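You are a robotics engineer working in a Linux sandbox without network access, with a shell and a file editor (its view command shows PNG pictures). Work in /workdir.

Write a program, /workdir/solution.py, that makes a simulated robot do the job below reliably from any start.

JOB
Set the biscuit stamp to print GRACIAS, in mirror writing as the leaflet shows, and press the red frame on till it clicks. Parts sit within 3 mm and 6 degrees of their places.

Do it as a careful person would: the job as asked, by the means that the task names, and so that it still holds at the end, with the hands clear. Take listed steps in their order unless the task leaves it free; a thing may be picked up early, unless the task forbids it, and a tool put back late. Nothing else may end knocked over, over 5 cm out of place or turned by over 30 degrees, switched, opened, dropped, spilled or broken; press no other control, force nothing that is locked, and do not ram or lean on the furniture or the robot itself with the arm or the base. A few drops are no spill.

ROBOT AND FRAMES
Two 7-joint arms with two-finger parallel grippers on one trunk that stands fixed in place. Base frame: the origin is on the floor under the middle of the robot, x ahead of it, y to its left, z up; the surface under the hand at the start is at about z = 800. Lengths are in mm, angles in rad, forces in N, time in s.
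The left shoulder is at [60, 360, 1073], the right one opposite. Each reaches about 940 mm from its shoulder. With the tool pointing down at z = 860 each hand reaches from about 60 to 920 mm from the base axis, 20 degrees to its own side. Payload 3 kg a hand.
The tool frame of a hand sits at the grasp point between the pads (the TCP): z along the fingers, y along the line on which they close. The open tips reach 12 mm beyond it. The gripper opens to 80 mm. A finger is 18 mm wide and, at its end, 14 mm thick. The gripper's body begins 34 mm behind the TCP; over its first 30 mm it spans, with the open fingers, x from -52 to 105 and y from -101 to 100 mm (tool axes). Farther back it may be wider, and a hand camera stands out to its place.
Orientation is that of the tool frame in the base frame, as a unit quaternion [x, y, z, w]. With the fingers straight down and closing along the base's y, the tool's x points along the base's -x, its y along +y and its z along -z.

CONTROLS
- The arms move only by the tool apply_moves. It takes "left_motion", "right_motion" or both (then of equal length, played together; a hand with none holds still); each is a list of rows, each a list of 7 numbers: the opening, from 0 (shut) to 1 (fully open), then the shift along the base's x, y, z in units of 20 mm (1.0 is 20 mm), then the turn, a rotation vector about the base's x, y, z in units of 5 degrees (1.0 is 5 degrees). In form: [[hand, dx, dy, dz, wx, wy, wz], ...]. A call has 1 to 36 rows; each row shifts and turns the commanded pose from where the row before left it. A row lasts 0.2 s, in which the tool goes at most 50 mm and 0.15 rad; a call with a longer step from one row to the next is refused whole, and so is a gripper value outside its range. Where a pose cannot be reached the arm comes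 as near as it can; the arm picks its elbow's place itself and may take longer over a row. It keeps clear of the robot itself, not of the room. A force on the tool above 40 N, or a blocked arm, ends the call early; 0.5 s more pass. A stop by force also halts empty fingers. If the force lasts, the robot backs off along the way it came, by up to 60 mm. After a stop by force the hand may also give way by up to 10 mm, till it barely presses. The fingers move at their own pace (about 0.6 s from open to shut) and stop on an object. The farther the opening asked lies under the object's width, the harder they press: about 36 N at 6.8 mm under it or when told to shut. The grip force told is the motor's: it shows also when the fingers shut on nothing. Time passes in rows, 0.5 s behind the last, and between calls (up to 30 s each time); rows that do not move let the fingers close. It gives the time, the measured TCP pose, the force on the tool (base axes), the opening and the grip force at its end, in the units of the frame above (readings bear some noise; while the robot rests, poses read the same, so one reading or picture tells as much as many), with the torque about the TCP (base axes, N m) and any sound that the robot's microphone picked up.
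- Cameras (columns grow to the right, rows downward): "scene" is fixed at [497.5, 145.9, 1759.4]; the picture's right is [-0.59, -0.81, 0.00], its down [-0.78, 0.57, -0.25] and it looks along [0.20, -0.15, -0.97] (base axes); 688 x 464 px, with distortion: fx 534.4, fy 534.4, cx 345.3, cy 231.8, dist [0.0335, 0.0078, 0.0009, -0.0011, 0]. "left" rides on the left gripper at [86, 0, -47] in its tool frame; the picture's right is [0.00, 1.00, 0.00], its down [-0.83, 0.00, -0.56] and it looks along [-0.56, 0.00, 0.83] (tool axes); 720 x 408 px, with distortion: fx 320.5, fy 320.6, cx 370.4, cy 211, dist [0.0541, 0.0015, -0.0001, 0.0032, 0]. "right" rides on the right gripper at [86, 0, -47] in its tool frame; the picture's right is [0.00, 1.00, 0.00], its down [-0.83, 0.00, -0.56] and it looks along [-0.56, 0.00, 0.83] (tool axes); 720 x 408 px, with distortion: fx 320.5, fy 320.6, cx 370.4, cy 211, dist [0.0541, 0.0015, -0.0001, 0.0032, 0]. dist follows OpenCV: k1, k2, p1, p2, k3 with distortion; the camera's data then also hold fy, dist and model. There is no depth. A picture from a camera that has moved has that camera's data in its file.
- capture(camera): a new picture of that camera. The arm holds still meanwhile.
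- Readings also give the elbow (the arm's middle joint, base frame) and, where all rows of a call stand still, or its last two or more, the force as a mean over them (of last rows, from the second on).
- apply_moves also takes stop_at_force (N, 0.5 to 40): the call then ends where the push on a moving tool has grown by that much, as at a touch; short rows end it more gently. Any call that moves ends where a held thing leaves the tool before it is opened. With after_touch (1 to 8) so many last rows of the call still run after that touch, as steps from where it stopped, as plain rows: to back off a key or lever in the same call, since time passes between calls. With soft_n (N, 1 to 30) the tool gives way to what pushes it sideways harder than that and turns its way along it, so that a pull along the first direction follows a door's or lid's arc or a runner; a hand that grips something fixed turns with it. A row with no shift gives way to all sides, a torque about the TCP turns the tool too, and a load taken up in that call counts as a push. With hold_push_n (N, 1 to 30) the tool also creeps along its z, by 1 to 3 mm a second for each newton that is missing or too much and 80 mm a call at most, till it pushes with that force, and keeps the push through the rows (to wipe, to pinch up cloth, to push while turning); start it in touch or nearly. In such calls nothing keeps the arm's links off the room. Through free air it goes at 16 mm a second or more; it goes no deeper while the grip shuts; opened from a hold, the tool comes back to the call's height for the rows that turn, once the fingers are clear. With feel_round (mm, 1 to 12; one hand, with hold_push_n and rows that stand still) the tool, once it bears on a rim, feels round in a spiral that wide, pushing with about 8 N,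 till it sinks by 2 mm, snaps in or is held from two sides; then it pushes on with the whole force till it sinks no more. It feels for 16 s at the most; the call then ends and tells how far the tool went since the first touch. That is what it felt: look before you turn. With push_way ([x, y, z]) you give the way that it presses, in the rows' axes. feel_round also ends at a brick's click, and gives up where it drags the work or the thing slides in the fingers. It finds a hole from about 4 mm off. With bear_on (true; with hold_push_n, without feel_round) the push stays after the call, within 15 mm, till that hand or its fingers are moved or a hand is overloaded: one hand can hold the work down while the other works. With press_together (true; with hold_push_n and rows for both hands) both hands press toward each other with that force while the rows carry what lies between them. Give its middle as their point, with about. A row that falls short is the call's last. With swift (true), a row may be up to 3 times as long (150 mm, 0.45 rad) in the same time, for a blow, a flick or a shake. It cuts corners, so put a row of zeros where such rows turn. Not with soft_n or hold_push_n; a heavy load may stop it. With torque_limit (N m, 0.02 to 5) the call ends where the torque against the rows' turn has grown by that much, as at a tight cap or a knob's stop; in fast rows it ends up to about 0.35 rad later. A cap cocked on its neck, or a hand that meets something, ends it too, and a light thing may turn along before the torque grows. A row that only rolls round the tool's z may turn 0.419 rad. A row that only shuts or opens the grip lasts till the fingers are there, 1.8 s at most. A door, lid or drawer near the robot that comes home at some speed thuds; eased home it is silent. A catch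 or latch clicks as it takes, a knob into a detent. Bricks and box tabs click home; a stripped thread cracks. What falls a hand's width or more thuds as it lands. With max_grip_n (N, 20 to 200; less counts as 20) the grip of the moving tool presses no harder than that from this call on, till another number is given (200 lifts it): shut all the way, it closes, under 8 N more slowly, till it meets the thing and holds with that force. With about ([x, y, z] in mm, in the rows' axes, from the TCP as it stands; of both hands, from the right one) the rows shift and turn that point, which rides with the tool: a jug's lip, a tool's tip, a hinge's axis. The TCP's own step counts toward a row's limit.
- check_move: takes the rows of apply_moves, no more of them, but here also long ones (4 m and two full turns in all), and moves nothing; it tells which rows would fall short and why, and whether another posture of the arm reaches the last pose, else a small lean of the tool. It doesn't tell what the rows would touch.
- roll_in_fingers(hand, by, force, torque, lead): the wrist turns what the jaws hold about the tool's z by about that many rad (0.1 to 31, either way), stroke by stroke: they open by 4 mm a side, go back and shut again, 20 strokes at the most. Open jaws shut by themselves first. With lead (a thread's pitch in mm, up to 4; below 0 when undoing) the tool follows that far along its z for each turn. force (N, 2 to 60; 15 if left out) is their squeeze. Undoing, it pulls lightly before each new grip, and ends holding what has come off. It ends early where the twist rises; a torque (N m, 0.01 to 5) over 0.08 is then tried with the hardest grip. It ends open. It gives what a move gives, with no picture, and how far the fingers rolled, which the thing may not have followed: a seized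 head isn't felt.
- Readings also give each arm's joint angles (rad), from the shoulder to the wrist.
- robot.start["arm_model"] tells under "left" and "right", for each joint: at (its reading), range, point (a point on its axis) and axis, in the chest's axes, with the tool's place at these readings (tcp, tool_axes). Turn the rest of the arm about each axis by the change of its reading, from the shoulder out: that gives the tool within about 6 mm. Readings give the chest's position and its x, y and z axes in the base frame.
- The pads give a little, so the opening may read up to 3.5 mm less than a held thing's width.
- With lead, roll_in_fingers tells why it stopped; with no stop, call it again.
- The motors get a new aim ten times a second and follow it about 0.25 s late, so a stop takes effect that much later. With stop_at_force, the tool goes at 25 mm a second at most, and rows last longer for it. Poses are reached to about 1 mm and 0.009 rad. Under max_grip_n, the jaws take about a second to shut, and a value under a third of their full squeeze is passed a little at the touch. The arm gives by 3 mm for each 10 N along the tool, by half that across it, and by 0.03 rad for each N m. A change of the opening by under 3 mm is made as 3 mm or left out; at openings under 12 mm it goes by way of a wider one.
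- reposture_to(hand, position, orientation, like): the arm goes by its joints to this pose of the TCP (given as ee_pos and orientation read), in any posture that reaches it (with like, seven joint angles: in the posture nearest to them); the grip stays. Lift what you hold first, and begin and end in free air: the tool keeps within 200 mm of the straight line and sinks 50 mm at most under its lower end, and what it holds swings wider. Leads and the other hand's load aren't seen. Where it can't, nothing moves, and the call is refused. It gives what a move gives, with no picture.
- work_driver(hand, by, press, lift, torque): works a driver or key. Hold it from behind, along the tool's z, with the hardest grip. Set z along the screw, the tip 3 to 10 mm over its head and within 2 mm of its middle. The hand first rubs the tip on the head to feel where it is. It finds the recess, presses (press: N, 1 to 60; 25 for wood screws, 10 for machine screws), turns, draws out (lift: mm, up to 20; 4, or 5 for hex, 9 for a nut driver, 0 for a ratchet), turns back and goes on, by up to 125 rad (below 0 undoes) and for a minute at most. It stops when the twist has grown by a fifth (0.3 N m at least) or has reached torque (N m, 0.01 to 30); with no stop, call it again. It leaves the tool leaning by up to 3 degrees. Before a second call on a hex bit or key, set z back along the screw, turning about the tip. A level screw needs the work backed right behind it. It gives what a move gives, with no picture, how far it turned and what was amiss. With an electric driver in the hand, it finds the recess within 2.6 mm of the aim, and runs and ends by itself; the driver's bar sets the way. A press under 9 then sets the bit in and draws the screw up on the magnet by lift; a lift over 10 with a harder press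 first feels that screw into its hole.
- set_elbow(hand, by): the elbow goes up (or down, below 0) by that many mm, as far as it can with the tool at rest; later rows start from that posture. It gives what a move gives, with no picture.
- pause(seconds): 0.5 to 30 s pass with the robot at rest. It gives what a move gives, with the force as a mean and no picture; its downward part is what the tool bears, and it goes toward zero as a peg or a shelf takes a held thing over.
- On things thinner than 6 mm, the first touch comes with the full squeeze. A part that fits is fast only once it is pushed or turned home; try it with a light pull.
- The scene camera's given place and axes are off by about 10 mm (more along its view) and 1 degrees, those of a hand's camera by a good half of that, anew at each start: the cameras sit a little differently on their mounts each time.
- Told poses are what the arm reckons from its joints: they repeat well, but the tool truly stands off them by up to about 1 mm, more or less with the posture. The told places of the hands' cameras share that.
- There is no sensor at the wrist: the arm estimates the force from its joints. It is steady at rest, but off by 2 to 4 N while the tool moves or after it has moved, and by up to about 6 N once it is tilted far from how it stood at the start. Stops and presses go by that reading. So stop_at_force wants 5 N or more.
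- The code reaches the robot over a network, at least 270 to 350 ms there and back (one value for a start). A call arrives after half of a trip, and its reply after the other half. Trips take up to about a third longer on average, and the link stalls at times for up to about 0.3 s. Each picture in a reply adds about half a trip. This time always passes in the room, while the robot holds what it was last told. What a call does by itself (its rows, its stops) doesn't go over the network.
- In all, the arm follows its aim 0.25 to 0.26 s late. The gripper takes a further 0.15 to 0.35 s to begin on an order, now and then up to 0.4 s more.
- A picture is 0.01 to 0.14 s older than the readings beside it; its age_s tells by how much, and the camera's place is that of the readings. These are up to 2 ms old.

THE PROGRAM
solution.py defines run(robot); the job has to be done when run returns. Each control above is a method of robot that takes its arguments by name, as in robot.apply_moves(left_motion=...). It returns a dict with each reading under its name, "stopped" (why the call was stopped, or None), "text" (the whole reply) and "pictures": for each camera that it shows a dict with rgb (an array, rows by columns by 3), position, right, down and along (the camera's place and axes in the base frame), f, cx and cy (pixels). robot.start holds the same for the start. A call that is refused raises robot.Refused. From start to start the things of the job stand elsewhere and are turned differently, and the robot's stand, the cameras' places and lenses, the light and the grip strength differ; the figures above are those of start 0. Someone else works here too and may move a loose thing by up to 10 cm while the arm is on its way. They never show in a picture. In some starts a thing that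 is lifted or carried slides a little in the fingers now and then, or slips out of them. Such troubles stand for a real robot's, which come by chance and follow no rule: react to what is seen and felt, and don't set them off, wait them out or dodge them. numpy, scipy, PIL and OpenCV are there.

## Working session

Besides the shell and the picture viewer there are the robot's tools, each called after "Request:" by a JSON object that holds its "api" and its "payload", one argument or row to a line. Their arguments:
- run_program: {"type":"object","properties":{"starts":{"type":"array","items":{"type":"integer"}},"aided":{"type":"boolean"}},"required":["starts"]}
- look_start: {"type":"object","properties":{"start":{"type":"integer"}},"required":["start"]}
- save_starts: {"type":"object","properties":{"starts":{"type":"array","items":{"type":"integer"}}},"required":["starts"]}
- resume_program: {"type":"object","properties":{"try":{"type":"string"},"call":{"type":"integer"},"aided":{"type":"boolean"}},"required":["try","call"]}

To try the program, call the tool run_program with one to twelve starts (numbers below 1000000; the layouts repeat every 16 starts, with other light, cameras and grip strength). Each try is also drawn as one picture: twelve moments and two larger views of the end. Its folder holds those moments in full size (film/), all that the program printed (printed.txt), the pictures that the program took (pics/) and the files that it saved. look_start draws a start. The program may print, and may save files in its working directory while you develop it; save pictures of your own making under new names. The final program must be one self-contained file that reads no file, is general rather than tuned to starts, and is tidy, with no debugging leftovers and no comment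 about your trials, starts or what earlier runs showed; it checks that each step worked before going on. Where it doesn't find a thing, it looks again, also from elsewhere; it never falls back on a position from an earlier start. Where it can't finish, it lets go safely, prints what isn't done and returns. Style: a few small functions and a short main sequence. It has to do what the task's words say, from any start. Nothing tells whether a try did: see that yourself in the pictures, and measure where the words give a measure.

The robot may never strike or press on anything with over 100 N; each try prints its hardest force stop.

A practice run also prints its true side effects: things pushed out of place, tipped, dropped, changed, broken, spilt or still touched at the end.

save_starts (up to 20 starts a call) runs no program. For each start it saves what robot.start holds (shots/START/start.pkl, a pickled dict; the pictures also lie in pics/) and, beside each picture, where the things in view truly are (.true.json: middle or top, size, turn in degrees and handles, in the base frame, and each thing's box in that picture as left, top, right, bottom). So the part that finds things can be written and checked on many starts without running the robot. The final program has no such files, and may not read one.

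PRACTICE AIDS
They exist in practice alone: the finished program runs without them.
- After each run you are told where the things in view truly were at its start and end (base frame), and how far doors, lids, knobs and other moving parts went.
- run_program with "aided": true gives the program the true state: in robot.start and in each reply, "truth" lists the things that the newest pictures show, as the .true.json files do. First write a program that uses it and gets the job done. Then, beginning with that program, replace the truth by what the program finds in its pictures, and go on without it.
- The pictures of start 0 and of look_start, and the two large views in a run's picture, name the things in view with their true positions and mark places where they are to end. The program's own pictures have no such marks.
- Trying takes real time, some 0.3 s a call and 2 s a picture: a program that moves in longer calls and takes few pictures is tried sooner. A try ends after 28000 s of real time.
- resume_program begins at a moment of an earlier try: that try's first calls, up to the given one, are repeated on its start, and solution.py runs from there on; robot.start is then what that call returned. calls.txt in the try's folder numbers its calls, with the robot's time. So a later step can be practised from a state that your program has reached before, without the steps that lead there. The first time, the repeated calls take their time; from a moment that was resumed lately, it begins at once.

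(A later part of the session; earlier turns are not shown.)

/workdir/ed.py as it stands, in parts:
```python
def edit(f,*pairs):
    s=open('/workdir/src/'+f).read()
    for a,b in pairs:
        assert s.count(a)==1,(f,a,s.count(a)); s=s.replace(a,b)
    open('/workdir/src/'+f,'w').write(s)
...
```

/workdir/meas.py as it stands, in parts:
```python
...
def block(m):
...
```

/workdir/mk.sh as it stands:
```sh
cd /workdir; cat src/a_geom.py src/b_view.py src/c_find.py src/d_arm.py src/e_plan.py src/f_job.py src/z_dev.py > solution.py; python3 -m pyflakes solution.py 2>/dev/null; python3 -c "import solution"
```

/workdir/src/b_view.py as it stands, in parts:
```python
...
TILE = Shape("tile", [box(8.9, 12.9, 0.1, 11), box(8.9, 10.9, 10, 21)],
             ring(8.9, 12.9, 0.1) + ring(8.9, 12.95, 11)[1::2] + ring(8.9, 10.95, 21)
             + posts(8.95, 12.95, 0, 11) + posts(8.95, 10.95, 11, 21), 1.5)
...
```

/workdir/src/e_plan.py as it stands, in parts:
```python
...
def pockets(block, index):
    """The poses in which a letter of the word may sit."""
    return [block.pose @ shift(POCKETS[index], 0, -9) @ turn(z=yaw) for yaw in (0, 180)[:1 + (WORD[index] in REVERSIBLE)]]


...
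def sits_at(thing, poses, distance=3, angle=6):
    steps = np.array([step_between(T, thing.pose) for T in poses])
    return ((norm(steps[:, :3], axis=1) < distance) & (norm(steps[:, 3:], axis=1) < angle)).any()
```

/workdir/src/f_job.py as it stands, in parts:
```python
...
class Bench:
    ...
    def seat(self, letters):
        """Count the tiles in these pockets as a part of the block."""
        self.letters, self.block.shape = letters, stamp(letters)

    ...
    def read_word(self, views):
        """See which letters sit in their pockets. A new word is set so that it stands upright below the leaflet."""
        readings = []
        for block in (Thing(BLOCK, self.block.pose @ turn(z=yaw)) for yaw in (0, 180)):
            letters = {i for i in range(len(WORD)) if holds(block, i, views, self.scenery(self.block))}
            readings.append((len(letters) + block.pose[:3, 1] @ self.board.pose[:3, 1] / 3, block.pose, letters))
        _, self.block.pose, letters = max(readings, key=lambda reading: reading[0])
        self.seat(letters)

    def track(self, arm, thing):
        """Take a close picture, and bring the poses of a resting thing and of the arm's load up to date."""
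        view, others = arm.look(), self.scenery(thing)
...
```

```bash
cd /workdir && cat src/d_arm.py src/z_dev.py
```

```text
# ---------------------------------------------------------------- room to move

class Relief:
    """The height of whatever stands on the table, as a map with 1 mm cells."""

    CORNER, SIZE = np.array([-100.0, -900.0]), (1400, 1800)

    def __init__(self, heights=None):
        self.heights = np.full(self.SIZE, TABLE, np.float32) if heights is None else heights.copy()

    def add(self, points):
        """Fill the outline of these points up to the highest of them."""
        outline = cv2.convexHull(np.round(points[:, 1::-1] - self.CORNER[::-1]).astype(np.int32))
        patch = cv2.fillConvexPoly(np.zeros(self.SIZE, np.float32), outline, points[:, 2].max())
        np.maximum(self.heights, patch, out=self.heights)

    def among(self, things):
        """A copy with these things on it, widened by a narrow and by a wide margin."""
        relief = Relief(self.heights)
        for thing in things:
            for part in thing.shape.boxes:
                relief.add(apply(thing.pose, corners([part])))
        relief.narrow, relief.wide = (cv2.dilate(relief.heights, disc(r)) for r in (2, 8))
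        return relief

    def under(self, points, heights):
        """How high the map is under each point."""
        i, j = (np.round(points[..., k] - self.CORNER[k]).astype(int).clip(0, self.SIZE[k] - 1) for k in (0, 1))
        return heights[i, j]

    def room(self, poses, points, heights):
        """For each pose, the least height of its points over the map."""
        points = points @ poses[:, :3, :3].transpose(0, 2, 1) + poses[:, None, :3, 3]
        return (points[..., 2] - self.under(points, heights)).min(-1)


def disc(radius):
    return cv2.getStructuringElement(cv2.MORPH_ELLIPSE, (2 * radius + 1, 2 * radius + 1))


def finger_points(opening):
    """Points on both fingers in the tool frame; the fingers thicken toward the hand."""
    points = lattice((-9, 0, -34), (9, 1, 12), 6)
    points[:, 1] = opening / 2 + points[:, 1] * np.interp(points[:, 2], (-34, -6, 12), (28, 16, 14))
    return np.r_[points, points * (1, -1, 1)]


HAND = np.concatenate([lattice(*box(21, 102, -46, -34), 14), lattice(*box(32, 102, -100, -46), 28),
                       lattice((-52, -18, -80), (-30, 18, -35), 16), lattice((72, -20, -80), (110, 20, -39), 14),
                       lattice(*box(58, 58, -280, -100), 60)])
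BALL = 100 * unit(lattice(*box(1, 1, -1, 1), 0.5))
JOINT = np.array([(x, y, -55.0 if x or y else -80.0) for x, y in product((-60, 0, 60), repeat=2)])


# ---------------------------------------------------------------- arms

class Arm:
    """One arm with its hand and camera."""

    REACH, UPPER, FORE = 704.0, 326.6, 392.8
    UNITS = np.array([20.0, 20.0, 20.0, 5.0, 5.0, 5.0])

    def __init__(self, robot, name):
        self.robot, self.name, self.camera = robot, name, Camera(robot, name)
        model = robot.start["arm_model"][name]
        self.shoulder = np.add(robot.start["chest position"], model["point"][0])
        self.side = np.sign(self.shoulder[1])
        self.sense = np.sign([model["axis"][0][2], -np.dot(model["axis"][6], model["tool_axes"][2])])
        self.twists = np.sort(np.degrees(model["range"][6]) * self.sense[1]) + (16, -16)
        self.read(robot.start)
        self.eye = inv(self.pose) @ told_pose(robot.start["pictures"][name])
        self.aim, self.settled, self.opening = self.pose, 3, 80.0
        self.load = self.hold = self.grasp = None

    def read(self, reply):
        self.pose = shift(*reply[self.name + "_ee_pos"])
        self.pose[:3, :3] = Rotation.from_quat(reply[self.name + "_orientation"]).as_matrix()
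        self.width, self.joints, self.elbow = (reply[self.name + key] for key in ("_width", "_joint angles", "_elbow"))
        self.text = reply["text"]

    def look(self):
        """A picture from the hand. Its camera's axes are told more finely than the tool's, its place less well."""
        view = self.camera.look()
        self.pose = placed(view.told @ inv(self.eye), self.pose[:3, 3])
        view.told = self.pose @ self.eye
        for finger in np.split(finger_points(self.width), 2):
            view.cover(apply(self.pose, finger))
        if self.load:
            self.load.pose = self.pose @ self.hold
        return view

    def look_past_load(self):
        return self.look().without(self.load) if self.load else self.look()

    def mask(self, view):
        """Mark what this arm hides from another camera."""
        wrist = self.posture(self.pose[None])[0][0]
        stops = [self.shoulder - (0, 0, 300), self.shoulder, self.elbow, wrist, *apply(self.pose, [(0, 0, -207), (0, 0, -50)])]
        for point in np.linspace(stops[:-1], stops[1:], 8).reshape(-1, 3):
            if apply(inv(view.pose), point)[2] > 110:
                view.cover(point + BALL)

    def measure_load(self, view):
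        """See how the load sits in the fingers: as it was taken or sunk a little, unless it has clearly moved further."""
        view, shape, half = copy(view), self.load.shape, self.grasp.width / 2 + 0.3
        view.told = self.eye
        view.uncover()
        fingers = [Thing(Shape("finger", [box(8.5, 14, -34, 11.5)]), shift(y=side * (half + 14))) for side in (-1, 1)]

        def support(thing):
            return redness(thing, [view]) if shape is FRAME else 0

        sunk = [shift(z=z) @ self.hold for z in (0, -1, 1.5, 3)]
        pivots = np.array([0, -1, 1]) * 170 / shape.corners.max()
        moved = [shift(x, 0, z) @ turn(y=a) @ self.hold for x, z, a in product((0, -3, 3), (0, -3, 3), pivots)]
        fits = [best_fit(shape, sunk, [view], CLOSE[2:], fingers, support, firmness=(5, 0.3, 1.5, 1.5, 15, 1.5)),
                best_fit(shape, moved, [view], CLOSE, fingers, support, firmness=(0.3, 0.3, 0.3, 1.5, 0.3, 1.5))]
        merits = [agreement + support(thing) for thing, agreement in fits]
        found, agreement = fits[int(merits[1] > merits[0] + 0.15)]
        note('load', agreement, step_between(self.hold, found.pose), *([] if found is fits[1][0] else ['alt', fits[1][1], step_between(self.hold, fits[1][0].pose)[::2]]), fits[0][1])
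        if agreement < 0.42:
            raise Trouble("the %s sits askew in the fingers" % shape.name)
        self.hold, self.load.pose = found.pose, self.pose @ found.pose

    def bearing(self, poses):
        return np.degrees(np.arctan2(poses[:, 1, 3] - self.shoulder[1], poses[:, 0, 3] - self.shoulder[0]))

    def coordinates(self, poses):
        """Place, swing from straight down, and yaw as the wrist can take it."""
        spin = Rotation.from_matrix(poses[:, :3, :3] @ DOWN[:3, :3])
        yaw = 2 * np.arctan2(*spin.as_quat()[:, 2:].T)
        swing = (spin * Rotation.from_rotvec(np.outer(-yaw, (0, 0, 1)))).as_rotvec()
        least = self.bearing(poses) + self.twists.mean() - 180
        return np.c_[poses[:, :3, 3], np.degrees(swing[:, :2]), least + (np.degrees(yaw) - least) % 360]

    def posture(self, poses):
        """For each pose, wrist, elbow and forearm axis with the elbow on top."""
        axis = poses[:, :3, 2]
        knuckle = poses[:, :3, 3] - 207 * axis
        forearm = knuckle - self.shoulder
        for _ in range(4):
            wrist = knuckle - 88 * unit(forearm - axis * dot(forearm, axis))
            span, out = norm(wrist - self.shoulder, axis=1)[:, None], unit(wrist - self.shoulder)
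            up = unit((0, 0, 1) - out * out[:, 2:])
            run = (span ** 2 + self.UPPER ** 2 - self.FORE ** 2) / (2 * span)
            rise = np.sqrt(np.maximum(self.UPPER ** 2 - run ** 2, 0))
            slope = np.arctan2(rise, span - run) + 0.21
            forearm = out * np.cos(slope) - up * np.sin(slope)
        return wrist, self.shoulder + out * run + up * rise, forearm

    def slack(self, poses):
        """For each pose, what is left to the arm's nearest limit, in mm or degrees."""
        wrist, _, forearm = self.posture(poses)
        span = norm(wrist - self.shoulder, axis=1)
        bend = np.degrees(np.arccos(dot(forearm, poses[:, :3, 2])[:, 0]))
        twist = np.degrees(np.arctan2(dot(forearm, poses[:, :3, 1]), -dot(forearm, poses[:, :3, 0])))[:, 0]
        twist = (-twist - self.twists.mean() + 180) % 360 + self.twists.mean() - 180
        plain = self.coordinates(poses)[:, 5] - self.bearing(poses)
        return np.min([self.REACH - span, span - 260, bend - 24, 115 - abs(twist - plain),
                       twist - self.twists[0], self.twists[1] - twist, 260 + self.side * poses[:, 1, 3]], 0)

    def room(self, poses, relief, opening):
        """For each pose, how far fingers, hand and arm stay above everything, margins taken off."""
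        wrist, elbow, _ = self.posture(poses)
        links = np.r_[np.linspace(wrist, elbow, 9), np.linspace(elbow, self.shoulder, 7)[1:4]][:, :, None] + JOINT
        return np.min([relief.room(poses, finger_points(opening), relief.narrow) - 1.5,
                       relief.room(poses, HAND, relief.wide) - 3,
                       (links[..., 2] - relief.under(links, relief.wide)).min((0, 2))], 0)

    def clearance(self, poses, relief):
        """The same for the hand as it is now, with what it holds."""
        room = self.room(poses, relief, max(self.width, self.opening))
        if self.load:
            room = np.minimum(room, relief.room(poses, apply(self.hold, self.load.shape.hull), relief.wide))
        return room

    @staticmethod
    def line(stops, detail=1):
        """Poses along straight lines through these coordinates, so many to a row."""
        steps = []
        for a, b in zip(stops, stops[1:]):
            rows = max(norm((b - a)[:3]) / 40, (norm((b - a)[3:5]) + abs(b - a)[5]) / 7.5, 1)
            steps += list(np.linspace(a, b, detail * int(np.ceil(rows)) + 1)[1:])
        return np.array([shift(*q[:3]) @ turn(*q[3:5]) @ turn(z=q[5]) @ DOWN for q in steps])

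    def route(self, goal, relief):
        """The shortest of a few ways to the goal that keeps the hand and its load clear."""
        ends = self.coordinates(np.array([self.pose, goal]))
        ways = [ends]
        for height, inset in product((890, 920, 960, 1020, 1110, 1160), (0, 0.12, 0.3)):
            over = [np.r_[q[:2] + inset * (self.shoulder[:2] - q[:2]), max(q[2], height), q[3:]] for q in ends]
            erect = [q * (1, 1, 1, 0, 0, 1) for q in over]
            ways += [[ends[0], *over, ends[1]], [ends[0], *erect, ends[1]]]
        for way in sorted(ways, key=lambda w: abs(np.diff(w, axis=0)).sum()):
            poses = np.r_[[self.pose], self.line(way, 4)]
            room = self.clearance(poses, relief)
            gone = np.r_[0, norm(np.diff(poses[:, :3, 3], axis=0), axis=1).cumsum()]
            need = np.minimum(np.minimum(room[0] + gone / 8, room[-1] + (gone[-1] - gone) / 8) - 1, 14)
            if (room >= need).all() and self.slack(poses).min() > min(-8, self.slack(poses[:1])[0] - 1):
                return self.line(way)
        raise Trouble("the %s hand finds no free way" % self.name)

    def follow(self, poses, **options):
        """Move through the poses, one a row, and tell whether the arm came through unhindered."""
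        rows = []
        for T in [*poses, poses[-1]]:
            step = np.round(step_between(self.aim, T) / self.UNITS, 2)
            self.aim = nudged(self.aim, step * self.UNITS)
            rows.append([self.opening / 80, *step.tolist()])
        for first in range(0, len(rows), 36):
            reply = self.robot.apply_moves(**{self.name + "_motion": rows[first:first + 36]}, **options)
            self.read(reply)
            if reply["stopped"] or "out of reach" in self.text:
                self.aim, self.settled = self.pose, 0
                self.check_load()
                return False
        # Rows count from the commanded pose, which is not told: it is averaged from the readings.
        self.settled = min(self.settled + 1, 4)
        self.aim = nudged(self.aim, step_between(self.aim, self.pose) / self.settled)
        self.check_load()
        return True

    def check_load(self):
        if self.load and "left the tool" in self.text:
            self.grip(0)
        if self.load and self.width < 0.4 * self.grasp.width:
            lost, self.load = self.load, None
            raise Trouble("the %s slipped out of the fingers" % lost.shape.name)

    def unwind(self, relief):
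        """Bring an elbow that has strayed back on top, where there is room for it."""
        stray, here = abs(self.joints[2]), self.pose[None]
        if stray < 0.35 or self.clearance(here, relief)[0] < 20 + 40 * stray ** 2:
            return
        bearing = self.bearing(here)[0]
        first, last = np.radians([bearing, self.coordinates(here)[0, 5] - bearing]) * self.sense
        try:
            self.read(self.robot.reposture_to(
                hand=self.name, position=self.pose[:3, 3].tolist(), like=[first, 0.3, 0, self.joints[3], 0, 1.3, last],
                orientation=Rotation.from_matrix(self.pose[:3, :3]).as_quat().tolist()))
            self.aim, self.settled = self.pose, 0
        except self.robot.Refused:
            pass

    def go(self, goal, relief):
        """Move to the goal through free air."""
        for _ in range(2):
            self.follow(self.route(goal, relief))
            self.unwind(relief)
            if norm(step_between(self.pose, goal)) < 4:
                return
        raise Trouble("the %s hand did not get where it should" % self.name)

    def slide(self, goal, **options):
        """Move straight to the goal."""
        return self.follow(self.line(self.coordinates(np.array([self.pose, goal]))), **options)

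    def lower(self, goal, step, force):
        """Move straight to the goal in short rows, and tell whether nothing was in the way."""
        way = step_between(self.pose, goal)
        count = int(max(norm(way[:3]) / step, norm(way[3:]) / 4)) + 1
        return self.follow([nudged(self.pose, way * (k + 1) / count) for k in range(count)], stop_at_force=force)

    def grip(self, opening):
        self.opening = opening
        self.read(self.robot.apply_moves(**{self.name + "_motion": [[opening / 80, 0, 0, 0, 0, 0, 0]]}))

    def seize(self, thing, grasp):
        """Shut the fingers on a thing, which comes to their middle, and make sure that they hold it."""
        self.grip(0)
        note('width', self.width, grasp.width)
        if abs(self.width - grasp.width) > (3 if grasp.neat else min(9, 0.6 * grasp.width)):
            self.grip(grasp.opening)
            raise Trouble("the fingers did not get hold of the " + thing.shape.name)
        x, _, z = apply(inv(self.pose) @ thing.pose, grasp.squared[:3, 3])
        self.load, self.grasp, self.hold = thing, grasp, shift(x, 0, z) @ inv(grasp.squared)

    def rise(self):
        """Take a hand that is down among the parts straight up."""
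        if self.pose[2, 3] < TABLE + 110:
            self.slide(shift(z=50) @ self.pose)

    def park(self, relief):
        goal = shift(620, 480 * self.side, 1130) @ turn(z=-90 * self.side) @ DOWN
        if norm(step_between(self.pose, goal)) > 4:
            self.go(goal, relief)

    def lookouts(self, point, distances, relief):
        """Poses within reach from which the camera looks at the point."""
        poses = []
        for distance, yaw, pitch, roll in product(distances, range(0, 360, 15), (-10, 5, 20, 34), (-15, 0, 15)):
            T = turn(z=yaw) @ DOWN @ turn(roll, pitch)
            poses.append(placed(T, point - apply(T @ self.eye, (0, 0, distance))))
        poses = np.array(poses)
        poses = poses[self.slack(poses) > 5]
        return poses[self.clearance(poses, relief) > 20] if len(poses) else poses


import pickle, traceback, os
LOG, NOTES, LAST, MATES = [], [], {}, []
def note(*a):
    def f(x):
        if isinstance(x, (tuple, list)): return '(' + ' '.join(map(f, x)) + ')'
        if isinstance(x, np.ndarray): return '[' + ' '.join('%.1f' % v for v in x.ravel()) + ']'
        return '%.2f' % x if isinstance(x, float) else str(x)
    if a[0] == 'MATE': MATES.append((len(LOG) - 1, LAST['r']))
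    NOTES.append('%d/%d %.0fs ' % (LAST.get('n', 0), len(LOG) - 1, LAST.get('clock', 0)) + ' '.join(map(f, a)))
def trouble_note(t):
    note('TROUBLE', t)
    if not isinstance(t, Trouble): note(traceback.format_exc())
    elif 'did not get where' in str(t): note('  text', LAST['r']['text'].replace('\n', ' | '), LAST.get('goal'))
def kind(t): return 'tile ' + (t.letter or '?') if t.shape is TILE else t.shape.name
class Spy:
    def __init__(s, robot): s.robot, s.start, s.Refused = robot, robot.start, robot.Refused
    def __getattr__(s, name):
        def call(**k):
            LAST['n'] = LAST.get('n', 0) + 1
            r = getattr(s.robot, name)(**k)
            LAST['clock'] = r.get('clock', LAST.get('clock', 0))
            if name == 'capture':
                b = LAST['bench']; c = [a.camera for a in b.arms] + [b.scene]
                ts = b.loose + [a.load for a in b.arms if a.load]
                st = dict(things=[(kind(t), t.pose, t.letter) for t in ts], clicked=b.clicked, seated=sorted(b.letters),
                          grasps={a.name: tuple(a.grasp) if a.grasp else None for a in b.arms}, cams={x.name: (x.mount, tuple(x.cast)) for x in c},
                          arms={a.name: (a.width, a.hold if a.load else None, ts.index(a.load) if a.load else None) for a in b.arms},
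                          fixed=(b.board.pose, b.leaflet.pose) if b.leaflet else None)
                pic = dict(r['pictures'][k['camera']]); pic['rgb'] = cv2.imencode('.png', pic['rgb'])[1]
                LOG.append(dict(cam=k['camera'], pic=pic, truth=r.get('truth'), r=LAST.get('r'), st=st, n=LAST['n']))
            else:
                LAST['r'] = {a: v for a, v in r.items() if a not in ('pictures', 'truth')}
                odd = [l for l in r['text'].split('\n') if any(w in l.lower() for w in ('reach', 'heard', 'click', 'thud', 'slip', 'blocked')) and not l.startswith('stopped')]
                if odd or r['stopped'] and 'changed by as much' not in r['stopped']: note('  !', name, str(r['stopped'])[:70], [l[:90] for l in odd])
            return r
        return call
_go = Arm.go
def _spy_go(self, goal, relief):
    LAST['goal'] = self.coordinates(goal[None])[0]; _go(self, goal, relief)
Arm.go = _spy_go
_run, _init = run, Bench.__init__
def _spy_init(self, robot):
    LAST['bench'] = self; now = robot.start
    if now.get('clock', 0) > 1:
        name = min((l.split() for l in open('/workdir/resume.txt')), key=lambda w: abs(float(w[1]) - now['clock']))[0]
        robot.start = pickle.load(open('/workdir/runs/%s/log.pkl' % name, 'rb'))['start']; LAST['start'] = robot.start
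    _init(self, robot)
    if now.get('clock', 0) > 1:
        self.ground = Relief(np.full(Relief.SIZE, TABLE + 70, np.float32))
        for a in self.arms: a.read(now); a.aim, a.settled = a.pose, 0
Bench.__init__ = _spy_init
def run(robot):
    try:
        _run(Spy(robot))
    except Exception:
        note(traceback.format_exc()); print(traceback.format_exc()[-150:])
    finally:
        pickle.dump(dict(log=LOG, mates=MATES, start={k: v for k, v in LAST.get('start', robot.start).items()}), open('log.pkl', 'wb'))
        open('notes.txt', 'w').write('\n'.join(NOTES) + '\n')
```

```bash
cd /workdir && cat src/e_plan.py
```

```text
# ---------------------------------------------------------------- planning

# The tool's pose on the part, and that pose once the pads have squared the part up.
Grasp = namedtuple("Grasp", "pose squared width opening cost neat")


def grasps(axis, width, low, high, lifts, steepness=(-2, 2)):
    """Grasps that close along one axis of a part and keep the finger tips from passing a box."""
    middle, half, found = np.add(high, low) / 2, np.subtract(high, low) / 2, []
    for angle, y, lift in product(range(0, 360, 10), np.eye(3)[axis] * [[1], [-1]], lifts):
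        z = apply(turn(*angle * y), np.eye(3)[axis - 1])
        T = shift(*middle + np.clip(2 * z, -1, 1) * (half - 12 * abs(z) - 9 * abs(np.cross(y, z))) - lift * z)
        T[:3, :3] = np.c_[np.cross(y, z), y, z]
        if steepness[0] < -z[2] < steepness[1]:
            found.append(Grasp(T, T, width, width + 12, 0.8 * lift / max(*lifts, 1), True))
    return found


def askew(grasp, roll, yaw, x):
    """A grasp whose pads meet a tile at an angle or off its middle; good enough to get it out of a tight place."""
    skew = np.hypot(roll, yaw)
    opening, cost = 3 * round((grasp.width + 9 + skew / 5) / 3), grasp.cost + (skew / 16) ** 2 + abs(x) / 8
    return Grasp(grasp.pose @ turn(roll, 0, yaw) @ shift(x), grasp.pose, grasp.width, opening, cost, False)


def touch(T, opening, side):
    """The hand turned like T, with the lowest edge of a finger tip on the origin."""
    tip = np.array([0, side * (opening / 2 + 7), 12]) - np.sign(T[2, :3].round(2)) * (9, 7 if side else 14, 0)
    return Grasp(placed(T, -apply(T, tip)), None, 0, opening, abs(side) / 2 + 4 * abs(T[2, 1]), False)


def block_grasps():
    """Across the wood, at its middle or toward an end; else across the tray, at an angle, so that the pads swing the block round."""
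    found = []
    for x in (0, -35, 35, -70, 70):
        found += [g._replace(cost=g.cost + abs(x) / 35) for g in grasps(1, 56, (x - 12, 0, -30), (x + 12, 0, -12), (0, 7), (0.75, 2))]
        for g, yaw in product(grasps(1, 35, (0.9 * x - 10, 0, -10), (0.9 * x + 10, 0, 0), (0,), (0.75, 2)), range(-30, 31, 15)):
            found.append(Grasp(placed(turn(z=yaw) @ g.pose, g.pose[:3, 3]), g.pose, 35, 50 + abs(yaw) // 2, 3 + abs(yaw) / 15, False))
    return found


def frame_grasps():
    """Across the frame from above or below, on a long wall, or on an end wall. Only its middle will do for pressing it on."""
    found = grasps(1, 44, (-12, 0, 5), (12, 0, 19), (0, 4, 9), (0.8, 2)) + grasps(1, 44, (-12, 0, 0), (12, 0, 14), (0, 4, 8), (-2, -0.8))
    for end in (-1, 1):
        across = grasps(1, 44, (55 * end - 12, 0, 5), (55 * end + 12, 0, 19), (0, 4, 9), (0.8, 2))
        side = [g for g in grasps(2, 19.3, (55 * end - 9, -10, 10), (55 * end + 9, 10, 10), (17,)) if abs(g.pose[1, 2]) > 0.9]
        wall = (grasps(0, 8.5, (81.2 * end, -11, 8), (81.2 * end, 11, 19), (0,), (0.9, 2))
                + grasps(0, 3.8, (83.6 * end, -12, 0), (83.6 * end, 12, 14), (0,), (-2, -0.7)))
        found += [g._replace(neat=False, cost=g.cost + (g.width < 10)) for g in across + side + wall]
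    return found


GRASPS = {
    "tile": grasps(1, 22, (-10, 0, 14), (10, 0, 20), (0,), (0.7, 2)) + grasps(1, 22, (-6, 0, 13), (6, 0, 20), (0,), (0.4, 0.7))
    + grasps(1, 26, (-5, 0, 1), (5, 0, 21), (0, 5), (-2, 0.4))
    + grasps(0, 18, (0, -7, 6), (0, 7, 17), (0, 4, 8)) + grasps(2, 23.5, (-5, -7, 11.7), (5, 7, 11.7), (0, 5)),
    "block": block_grasps(),
    "frame": frame_grasps(),
}
ASKEW = [askew(*choice) for choice in product(GRASPS["tile"], (-22, -11, 0, 11, 22), (-30, -15, 0, 15, 30), (-3, 0, 3))]
TOUCHES = [touch(turn(z=yaw) @ DOWN @ turn(roll, pitch), *finger)
           for yaw, roll, pitch, finger in product(range(0, 360, 15), *[range(-48, 49, 8)] * 2, ((0, 0), (80, -1), (80, 1)))]
LEANS = [turn(), turn(20), turn(-20), turn(y=20), turn(y=-20)]


def merits(arms, poses, choices, relief, most_lean=47):
    """For each arm, pose of a part and grasp: how good the hand's pose is, or minus infinity."""
    tools = np.array(poses)[:, None] @ np.array([g.pose for g in choices])
    openings = np.array([g.opening for g in choices])
    lean = np.degrees(np.arccos(np.clip(-tools[..., 2, 2], -1, 1)))
    merit = np.full((len(arms), *lean.shape), -np.inf)
    for (arm, mine), opening in product(zip(arms, merit), set(openings)):
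        chosen = (lean < most_lean) & (openings == opening)
        if chosen.any():
            slack, room = arm.slack(tools[chosen]), arm.room(tools[chosen], relief, opening)
            good = np.minimum(slack, 25) / 20 + np.minimum(room, 6) / 8 - (lean[chosen] / 25) ** 2 - 2
            mine[chosen] = np.where((slack > 0) & (room > 0), good, -np.inf)
    return merit - [g.cost for g in choices]


def offers(arms, thing, relief, least=-np.inf):
    """The best grasps, of at least this merit, at which a thing can be taken where it is; and their merits for each arm."""
    for choices in [GRASPS[thing.shape.name]] + [ASKEW] * (thing.shape is TILE):
        merit = merits(arms, [thing.pose], choices, relief)[:, 0]
        best = [i for i in np.argsort(-merit.max(0))[:80] if merit[:, i].max() > least]
        if best:
            return [choices[i] for i in best], merit[:, best]
    raise NoWay("no hand can get at the " + thing.shape.name)


def free_spots(board, relief, count):
    """Level places far from all else, near the middle of the arms' reach."""
    points = apply(board.pose, grid(np.arange(-200, 201, 20), np.arange(-260, 101, 20), 0)).reshape(-1, 3)
    points[:, 2] = surface(board, points)
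    around = points[:, None] + grid(*[np.arange(-120, 121, 6)] * 2, 0).reshape(-1, 3)
    rise, away = relief.under(around, relief.narrow) - around[..., 2], norm(around - points[:, None], axis=2)
    space = np.where(abs(rise) > 4, np.where(rise > 15, away, 2 * away), 120).min(1)
    merit, spots = np.minimum(space, 90) - norm(points[:, :2] - (620, 0), axis=1) / 8, []
    for _ in range(count):
        spots.append(points[merit.argmax()])
        merit[norm(points - spots[-1], axis=1) < 90] = -np.inf
    return spots


def level_places(shape, board, relief):
    """Places where a long part rests on one level; those near the middle of the arms' reach and with room round them first."""
    low, high = shape.corners.min(0), shape.corners.max(0)
    areas = np.array([grid(np.linspace(-1, 1, 30) * (high[0] + m), np.linspace(-1, 1, 15) * (high[1] + m), 0) for m in (4, 13, 22)])
    places = []
    for x, y, yaw in product(range(-160, 161, 20), range(-240, 101, 20), range(-90, 270 if shape is FRAME else 91, 15)):
        T = board.pose @ shift(x, y) @ turn(z=yaw)
        T[2, 3] = level = surface(board, T[:3, 3])
        tight = relief.under(apply(T, areas), relief.narrow).max((1, 2)) > level + 3
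        if not tight[0] and relief.under(apply(T, areas[0]), relief.heights).min() > level - 3:
            cost = norm(T[:2, 3] - (600, 0)) + 0.7 * abs((yaw + 90) % 180 - 90) - 5 * level + 60 * tight.sum()
            places.append((cost, T @ shift(z=-low[2])))
    return [T for _, T in sorted(places, key=lambda place: place[0])]


def spare_places(shape, board, relief, rests=RESTS[:1]):
    """Free places to put a part down."""
    if shape is not TILE:
        return level_places(shape, board, relief)[:150 if len(rests) > 1 else 16]
    return [resting(turn(z=yaw) @ rest, spot, spot[2])
            for spot, rest, yaw in product(free_spots(board, relief, 6), rests, range(0, 360, 30))]


def way_stations(arms, shape, goals, board, relief):
    """The goals, then the places from which one move leads there, then those two moves off; each with its worth."""
    worth = np.zeros(len(goals))
    yield goals, worth
    stops = spare_places(shape, board, relief, RESTS[:5])
    choices, leans = [g for g in GRASPS[shape.name] if g.neat and g.cost < 0.5], LEANS[:5 if shape is TILE else 1]
    lifting = merits(arms, stops, choices, relief)
    for _ in range(3):
        values = (lifting + (merits(arms, goals, choices, relief) + worth[:, None]).max(1, keepdims=True)).max((0, 2))
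        best = np.flatnonzero(np.isfinite(values))
        if not len(best):
            return
        goals = [leaned(stops[i], lean) for i in best for lean in leans]
        worth = np.array([values[i] - lean_of(lean) / 40 for i in best for lean in leans])
        yield goals, worth


def leaned(T, lean):
    return resting(T @ lean, apply(T, MIDDLE), apply(T, TILE.corners)[:, 2].min()) if lean_of(lean) else T


def plan(thing, arms, choices, merit, goals, board, relief):
    """The next move that brings a thing nearer to a goal: arm, grasp, where to take it, and whether that is a goal.

    Where no grasp suits both ends, the thing is set down on the way; a tile may be let go leaning, to tip over.
    """
    up = abs(thing.pose[2, :3]).argmax()
    for moves, (places, worth) in enumerate(way_stations(arms, thing.shape, goals, board, relief)):
        total = merits(arms, places, [g._replace(pose=g.squared) for g in choices], relief) + worth[:, None] + merit[:, None]
        plain = [T[2, up] * np.sign(thing.pose[2, up]) > 0.99 and apply(T, thing.shape.corners)[:, 2].min() < TABLE + 20 for T in places]
        total[:, ~np.array(plain)[:, None] & ~np.array([g.neat for g in choices])] = -np.inf
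        if np.isfinite(total).any():
            arm, place, grasp = np.unravel_index(total.argmax(), total.shape)
            return arms[arm], choices[grasp], places[place], moves == 0
    raise NoWay("no hand can take the %s where it has to go" % thing.shape.name)


def top_of(thing, way):
    """Where a finger presses to draw a part this way: on a tile behind the middle, so that it does not tip; on the frame's rim."""
    points = apply(thing.pose, thing.shape.points)
    if thing.shape is TILE:
        return shift(*(apply(thing.pose, MIDDLE) - 3 * unit(way))[:2], points[:, 2].max())
    return shift(*points[norm(points - points.mean(0) - 15 * unit(way) - (0, 0, 40), axis=1).argmin()])


def ease(arms, thing, relief):
    """The merit of the best grasp on a thing, as far as it makes a difference."""
    return np.clip(merits(arms, [thing.pose], GRASPS[thing.shape.name], relief).max(), -6, -1)


def plan_drag(thing, arms, board, relief):
    """Arm, touch and way with which a finger tip can draw a part from a tight place to a better one."""
    def worth(T):
        return ease(arms, Thing(thing.shape, T), relief) - norm(T[:3, 3] - board.place) / 60

    middle, now, options = apply(thing.pose, MIDDLE), worth(thing.pose), []
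    at_start = merits(arms, [top_of(thing, np.array([0, 0, 1]))], TOUCHES, relief, 56).max((0, 1))
    touches = [TOUCHES[i] for i in np.argsort(-at_start)[:500]]
    for angle, length in product(range(0, 360, 15), (15, 30, 60)):
        way = length * (board.pose @ turn(z=angle))[:3, 0]
        steps = np.array([shift(*share * way) for share in np.linspace(0, 1, 7)])
        room, gain = relief.room(steps @ thing.pose, thing.shape.points, relief.narrow), worth(steps[-1] @ thing.pose) - now
        if gain > 0.15 and room.min() > min(room[0], 0) - 3 and surface(board, middle + way) == surface(board, middle):
            merit = merits(arms, steps[::3] @ top_of(thing, way), touches, relief, 56).min(1)
            arm, choice = np.unravel_index(merit.argmax(), merit.shape)
            options.append((merit.max() + gain, arms[arm], touches[choice], way))
    if not any(np.isfinite(option[0]) for option in options):
        raise NoWay("no finger can get at the " + thing.shape.name)
    return max(options, key=lambda option: option[0])[1:]


def plan_handover(giver, taker, relief):
    """A pose in the air at which the other hand can take the frame by its top, beside the hand that holds it; and that grasp."""
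    end, options = -55 if giver.grasp.pose[0, 3] > 0 else 55, []
    poses = np.array([shift(x, 0, z) @ turn(-90 * taker.side) @ turn(z=spin)
                      for x, z, spin in product(range(400, 701, 50), range(980, 1101, 40), range(0, 360, 30))])
    for grasp in (g for g in GRASPS["frame"] if norm(g.pose[:3, 3] - (end, 0, 17)) < 1):
        hands = (giver, poses @ inv(giver.hold)), (taker, poses @ grasp.pose), (taker, poses @ grasp.pose @ shift(z=-60))
        merit = np.min([np.minimum(arm.slack(T), arm.room(T, relief, 80) - 15) for arm, T in hands], 0).clip(max=25)
        merit = np.where(merit > 0, merit - poses[:, 2, 3] / 10, -np.inf)
        options.append((merit.max(), poses[merit.argmax()], grasp))
    merit, pose, grasp = max(options, key=lambda option: option[0])
    if not np.isfinite(merit):
        raise Trouble("the hands can't pass the frame to each other")
    return pose, grasp


def handy(arms, pose, relief):
    """Whether the hands can set the letters and the frame with ease on a block at this pose."""
    block = Thing(BLOCK, pose)
    letters = merits(arms, [pockets(block, i)[0] for i in range(len(WORD))], [g for g in GRASPS["tile"] if g.width == 22], relief)
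    return min(letters.max((0, 2)).min(), merits(arms, seats(block), [g for g in GRASPS["frame"] if g.neat], relief).max()) > -2


def pockets(block, index):
    """The poses in which a letter of the word may sit."""
    return [block.pose @ shift(POCKETS[index], 0, -9) @ turn(z=yaw) for yaw in (0, 180)[:1 + (WORD[index] in REVERSIBLE)]]


def seats(block):
    """The poses in which the frame may sit."""
    return [block.pose @ shift(z=-12) @ turn(z=yaw) for yaw in (0, 180)]


def sits_at(thing, poses, distance=3, angle=6):
    steps = np.array([step_between(T, thing.pose) for T in poses])
    return ((norm(steps[:, :3], axis=1) < distance) & (norm(steps[:, 3:], axis=1) < angle)).any()
```

```bash
cd /workdir && export OMP_NUM_THREADS=1 OPENBLAS_NUM_THREADS=1 && cat ed.py && python3 - <<'E'
from ed import *
edit('f_job.py',
("""        _, self.block.pose, letters = max(readings, key=lambda reading: reading[0])
        self.seat(letters)
""","""        _, self.block.pose, letters = max(readings, key=lambda reading: reading[0])
        self.seat(letters)
        taken = [T for index in letters for T in pockets(self.block, index)]
        self.loose = [t for t in self.loose if not (t.shape is TILE and taken and sits_at(t, taken, 5, 181))]
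"""))
E
sh mk.sh; cat fuzz.py
```

```text
def edit(f,*pairs):
    s=open('/workdir/src/'+f).read()
    for a,b in pairs:
        assert s.count(a)==1,(f,a,s.count(a)); s=s.replace(a,b)
    open('/workdir/src/'+f,'w').write(s)
def between(f,a,b):
    s=open('/workdir/src/'+f).read(); i=s.index(a); return s[i:s.index(b,i)]
# planner-only dry runs on random layouts:  fuzz.py [-v] [-b] seed|a-b ...
from replay import *
import sys,re
S=full(); G=pickle.load(open('grounds.pkl','rb')); START=pickle.load(open('shots/100/start.pkl','rb'))
V="-v" in sys.argv; PIC='-p' in sys.argv
class R: start=START
def drop(shape,x,y,yaw,board,rest=np.eye(4)):
    base=board.pose@S.shift(x,y)@S.turn(z=yaw); pts=S.apply(rest,shape.hull); c=pts.mean(0); best=None
    for p,r in sorted(S.product(range(-12,13,1),range(-28,29,2)),key=lambda a:abs(a[0])+abs(a[1])) if shape is not S.TILE else [(0,0)]:
        T=base@S.turn(r,p)@S.shift(*-c); P=S.apply(T,pts); lift=(S.surface(board,P)-P[:,2]).max()
        if best is None or lift<best[0]-0.05: best=lift,S.shift(z=lift)@T@rest
    return best[1]
def layout(seed):
    g=np.random.default_rng(seed); rev=g.random()<.45; U=g.uniform
    b=S.Bench(R()); x,y=(U(590,730),U(-20,110)) if rev else (U(620,760),U(-150,20))
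    b.board=S.Thing(S.BOARD,S.shift(x,y,812)@S.turn(z=90 if rev else -90)); h,lf=G[g.integers(len(G))]; b.leaflet=S.Thing(S.LEAFLET,b.board.pose@lf)
    cells=S.grid(*(lo+np.arange(n) for lo,n in zip(S.Relief.CORNER,S.Relief.SIZE)),0)[...,:2]; Ti=S.inv(b.board.pose); q=(cells@Ti[:2,:2].T+Ti[:2,3]).round().astype(int)
    b.ground=S.Relief(h[(q[...,0]+700).clip(0,1399),(q[...,1]+500).clip(0,999)])
    for l,p in (('P',(190,-20)),('E',(-135,60)),('U',(-190,-25))): b.loose.append(S.Thing(S.TILE,b.board.pose@S.shift(*p),l))
    def put(shape,xs,ys,yaws,letter=None,rests=(np.eye(4),)):
        r=b.relief()
        while 1:
            T=drop(shape,U(*xs),U(*ys),U(*yaws),b.board,rests[g.integers(len(rests))]); P=S.apply(T,shape.hull)
            if (r.under(P,r.narrow)>S.surface(b.board,P)+(14 if shape is not S.TILE else 2)).any() or S.norm(T[:2,3])>925: continue
            if shape is S.TILE and np.ptp(S.surface(b.board,P))>0: continue
            b.loose.append(S.Thing(shape,T,letter)); return b.loose[-1]
    b.block=put(S.BLOCK,(-80,80),(-190,-100),(-90,90)) if seed//100%2==0 and seed>19 or g.random()<.3 else put(S.BLOCK,(-8,8),(56,64),(-15,15) if g.random()<.3 else (0,0))
    b.frame=put(S.FRAME,(-200,240),(-190,-60),(0,180))
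    for l in 'GRACIAS': put(S.TILE,(-215,300),(-110,160),(0,360),l,[np.eye(4)]*30+S.RESTS[1:5])
    return b,rev
def follow(self,poses,**o):
    P=np.array(poses); sl=self.slack(P).min()
    if sl<-10: LOG.append(('slack',round(sl)))
    self.pose=poses[-1]; self.text='snap'; LOG.append(('rows',len(poses))); return True
def lower(self,goal,step,force):
    if (step,force)==(1.5,6) and not self.load: self.pose=S.shift(z=5)@goal; return False
    if step==1 and force>20: self.text='snap'; return False
    self.pose=goal; return True
def grip(self,o): self.opening=o; self.width=o
_seize=S.Arm.seize
def seize(self,thing,grasp):
    self.grip=lambda o:None; self.width=grasp.width; self.opening=0; _seize(self,thing,grasp); del self.grip
def track(self,arm,thing):
    if arm.load: arm.load.pose=arm.pose@arm.hold
    class v: pose=arm.pose@arm.eye
    return v
def mate(bench,arm,place,entry,spread):
    bench.send(arm,S.shift(z=entry+34)@place@S.inv(arm.hold)); arm.pose=place@S.inv(arm.hold)
def survey(self):
    for a in self.arms: a.rise(); a.opening=0 if a.load else 80; a.park(self.relief())
S.Arm.follow,S.Arm.lower,S.Arm.grip,S.Arm.seize,S.Bench.track,S.mate,S.Bench.survey=follow,lower,grip,seize,track,mate,survey
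S.Arm.unwind=S.Arm.look=S.Arm.measure_load=S.Bench.inspect=lambda *a:None; S.holds=lambda *a:True; S.print=lambda *a:None
def tn(t):
    LOG.append(('TROUBLE',str(t)))
    if not isinstance(t,S.Trouble): raise t
S.trouble_note=tn; S.note=lambda *a:LOG.append(a)
def brief():
    s=''
    for a in LOG:
        if a[0]=='PLAN': s+=' %s%s%s%s'%(a[1].replace('tile ','')[0],'' if a[3][3] else '!','' if a[6] else '~','' if max(a[4],a[5])<35 else '/')
        elif a[0] in('DRAG','ROOM','HANDOVER'): s+=' %s:%s'%(a[0][0].lower(),a[1].replace('tile ','')[0])
        elif a[0] in('TROUBLE','slack'): s+=' [%s]'%a[1]
    return s
if __name__=='__main__':
  ims=[]
  for a in [a for a in sys.argv[1:] if a[0]!='-']:
    lo,_,hi=a.partition('-')
    for seed in range(int(lo),int(hi or lo)+1):
        t0=time.time(); LOG=[]; b,rev=layout(seed); p=b.block.place.round(); yaw=np.degrees(np.arctan2(*b.block.pose[1::-1,0]))
        S.persist(S.assemble,b,2); ok=b.clicked
        print(seed,'ok  ' if ok else 'FAIL','rev' if rev else '   ','%d,%d blk %d,%d,%d'%(*b.board.place[:2],*p[:2],yaw),brief(),'%ds'%(time.time()-t0),flush=True)
        if V:
            for l in LOG:
                if l[0] not in('rows','at','width','down'): print('    ',*l)
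        if PIC: ims.append(cv2.putText(cv2.resize(topview(S,b)[:600,100:820],(420,350),interpolation=cv2.INTER_AREA),str(seed),(5,20),0,.7,(255,255,255),2))
  if PIC:
    while len(ims)%3: ims.append(ims[0]*0)
    cv2.imwrite('v/%s.png'%('b' if '-2' in sys.argv else 'a'),np.concatenate([np.concatenate(ims[i:i+3],1) for i in range(0,len(ims),3)]))
```

```bash
cd /workdir && export OMP_NUM_THREADS=1 OPENBLAS_NUM_THREADS=1 && timeout 300 python3 fuzz.py -v -p 238 2>&1 | tail -30
```

```text
238 FAIL rev 709,103 blk 840,159,116  b G R A C I A~ A S [no hand can get at a part] [no hand can get at a part] 8s
     PLAN block left (56, 68, 0.0, True) 19.99999999999997 19.99999999999997 True
     PLAN tile G left (22, 34, 0.0, True) 0.0 0.0 True
     PLAN tile R left (22, 34, 0.0, True) 1.478779324770585e-06 0.0 True
     PLAN tile A left (22, 34, 0.0, True) 0.0 0.0 True
     PLAN tile C left (22, 34, 0.0, True) 0.0 0.0 True
     PLAN tile I left (22, 34, 0.0, True) 10.000000000000028 10.000000000000028 True
     PLAN tile A right (18, 30, 0.0, True) 0.0 0.0 False
     PLAN tile A right (22, 34, 0.0, True) 0.0 0.0 True
     PLAN tile S right (22, 34, 0.0, True) 0.0 0.0 True
     TROUBLE no hand can get at a part
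     TROUBLE no hand can get at a part
```

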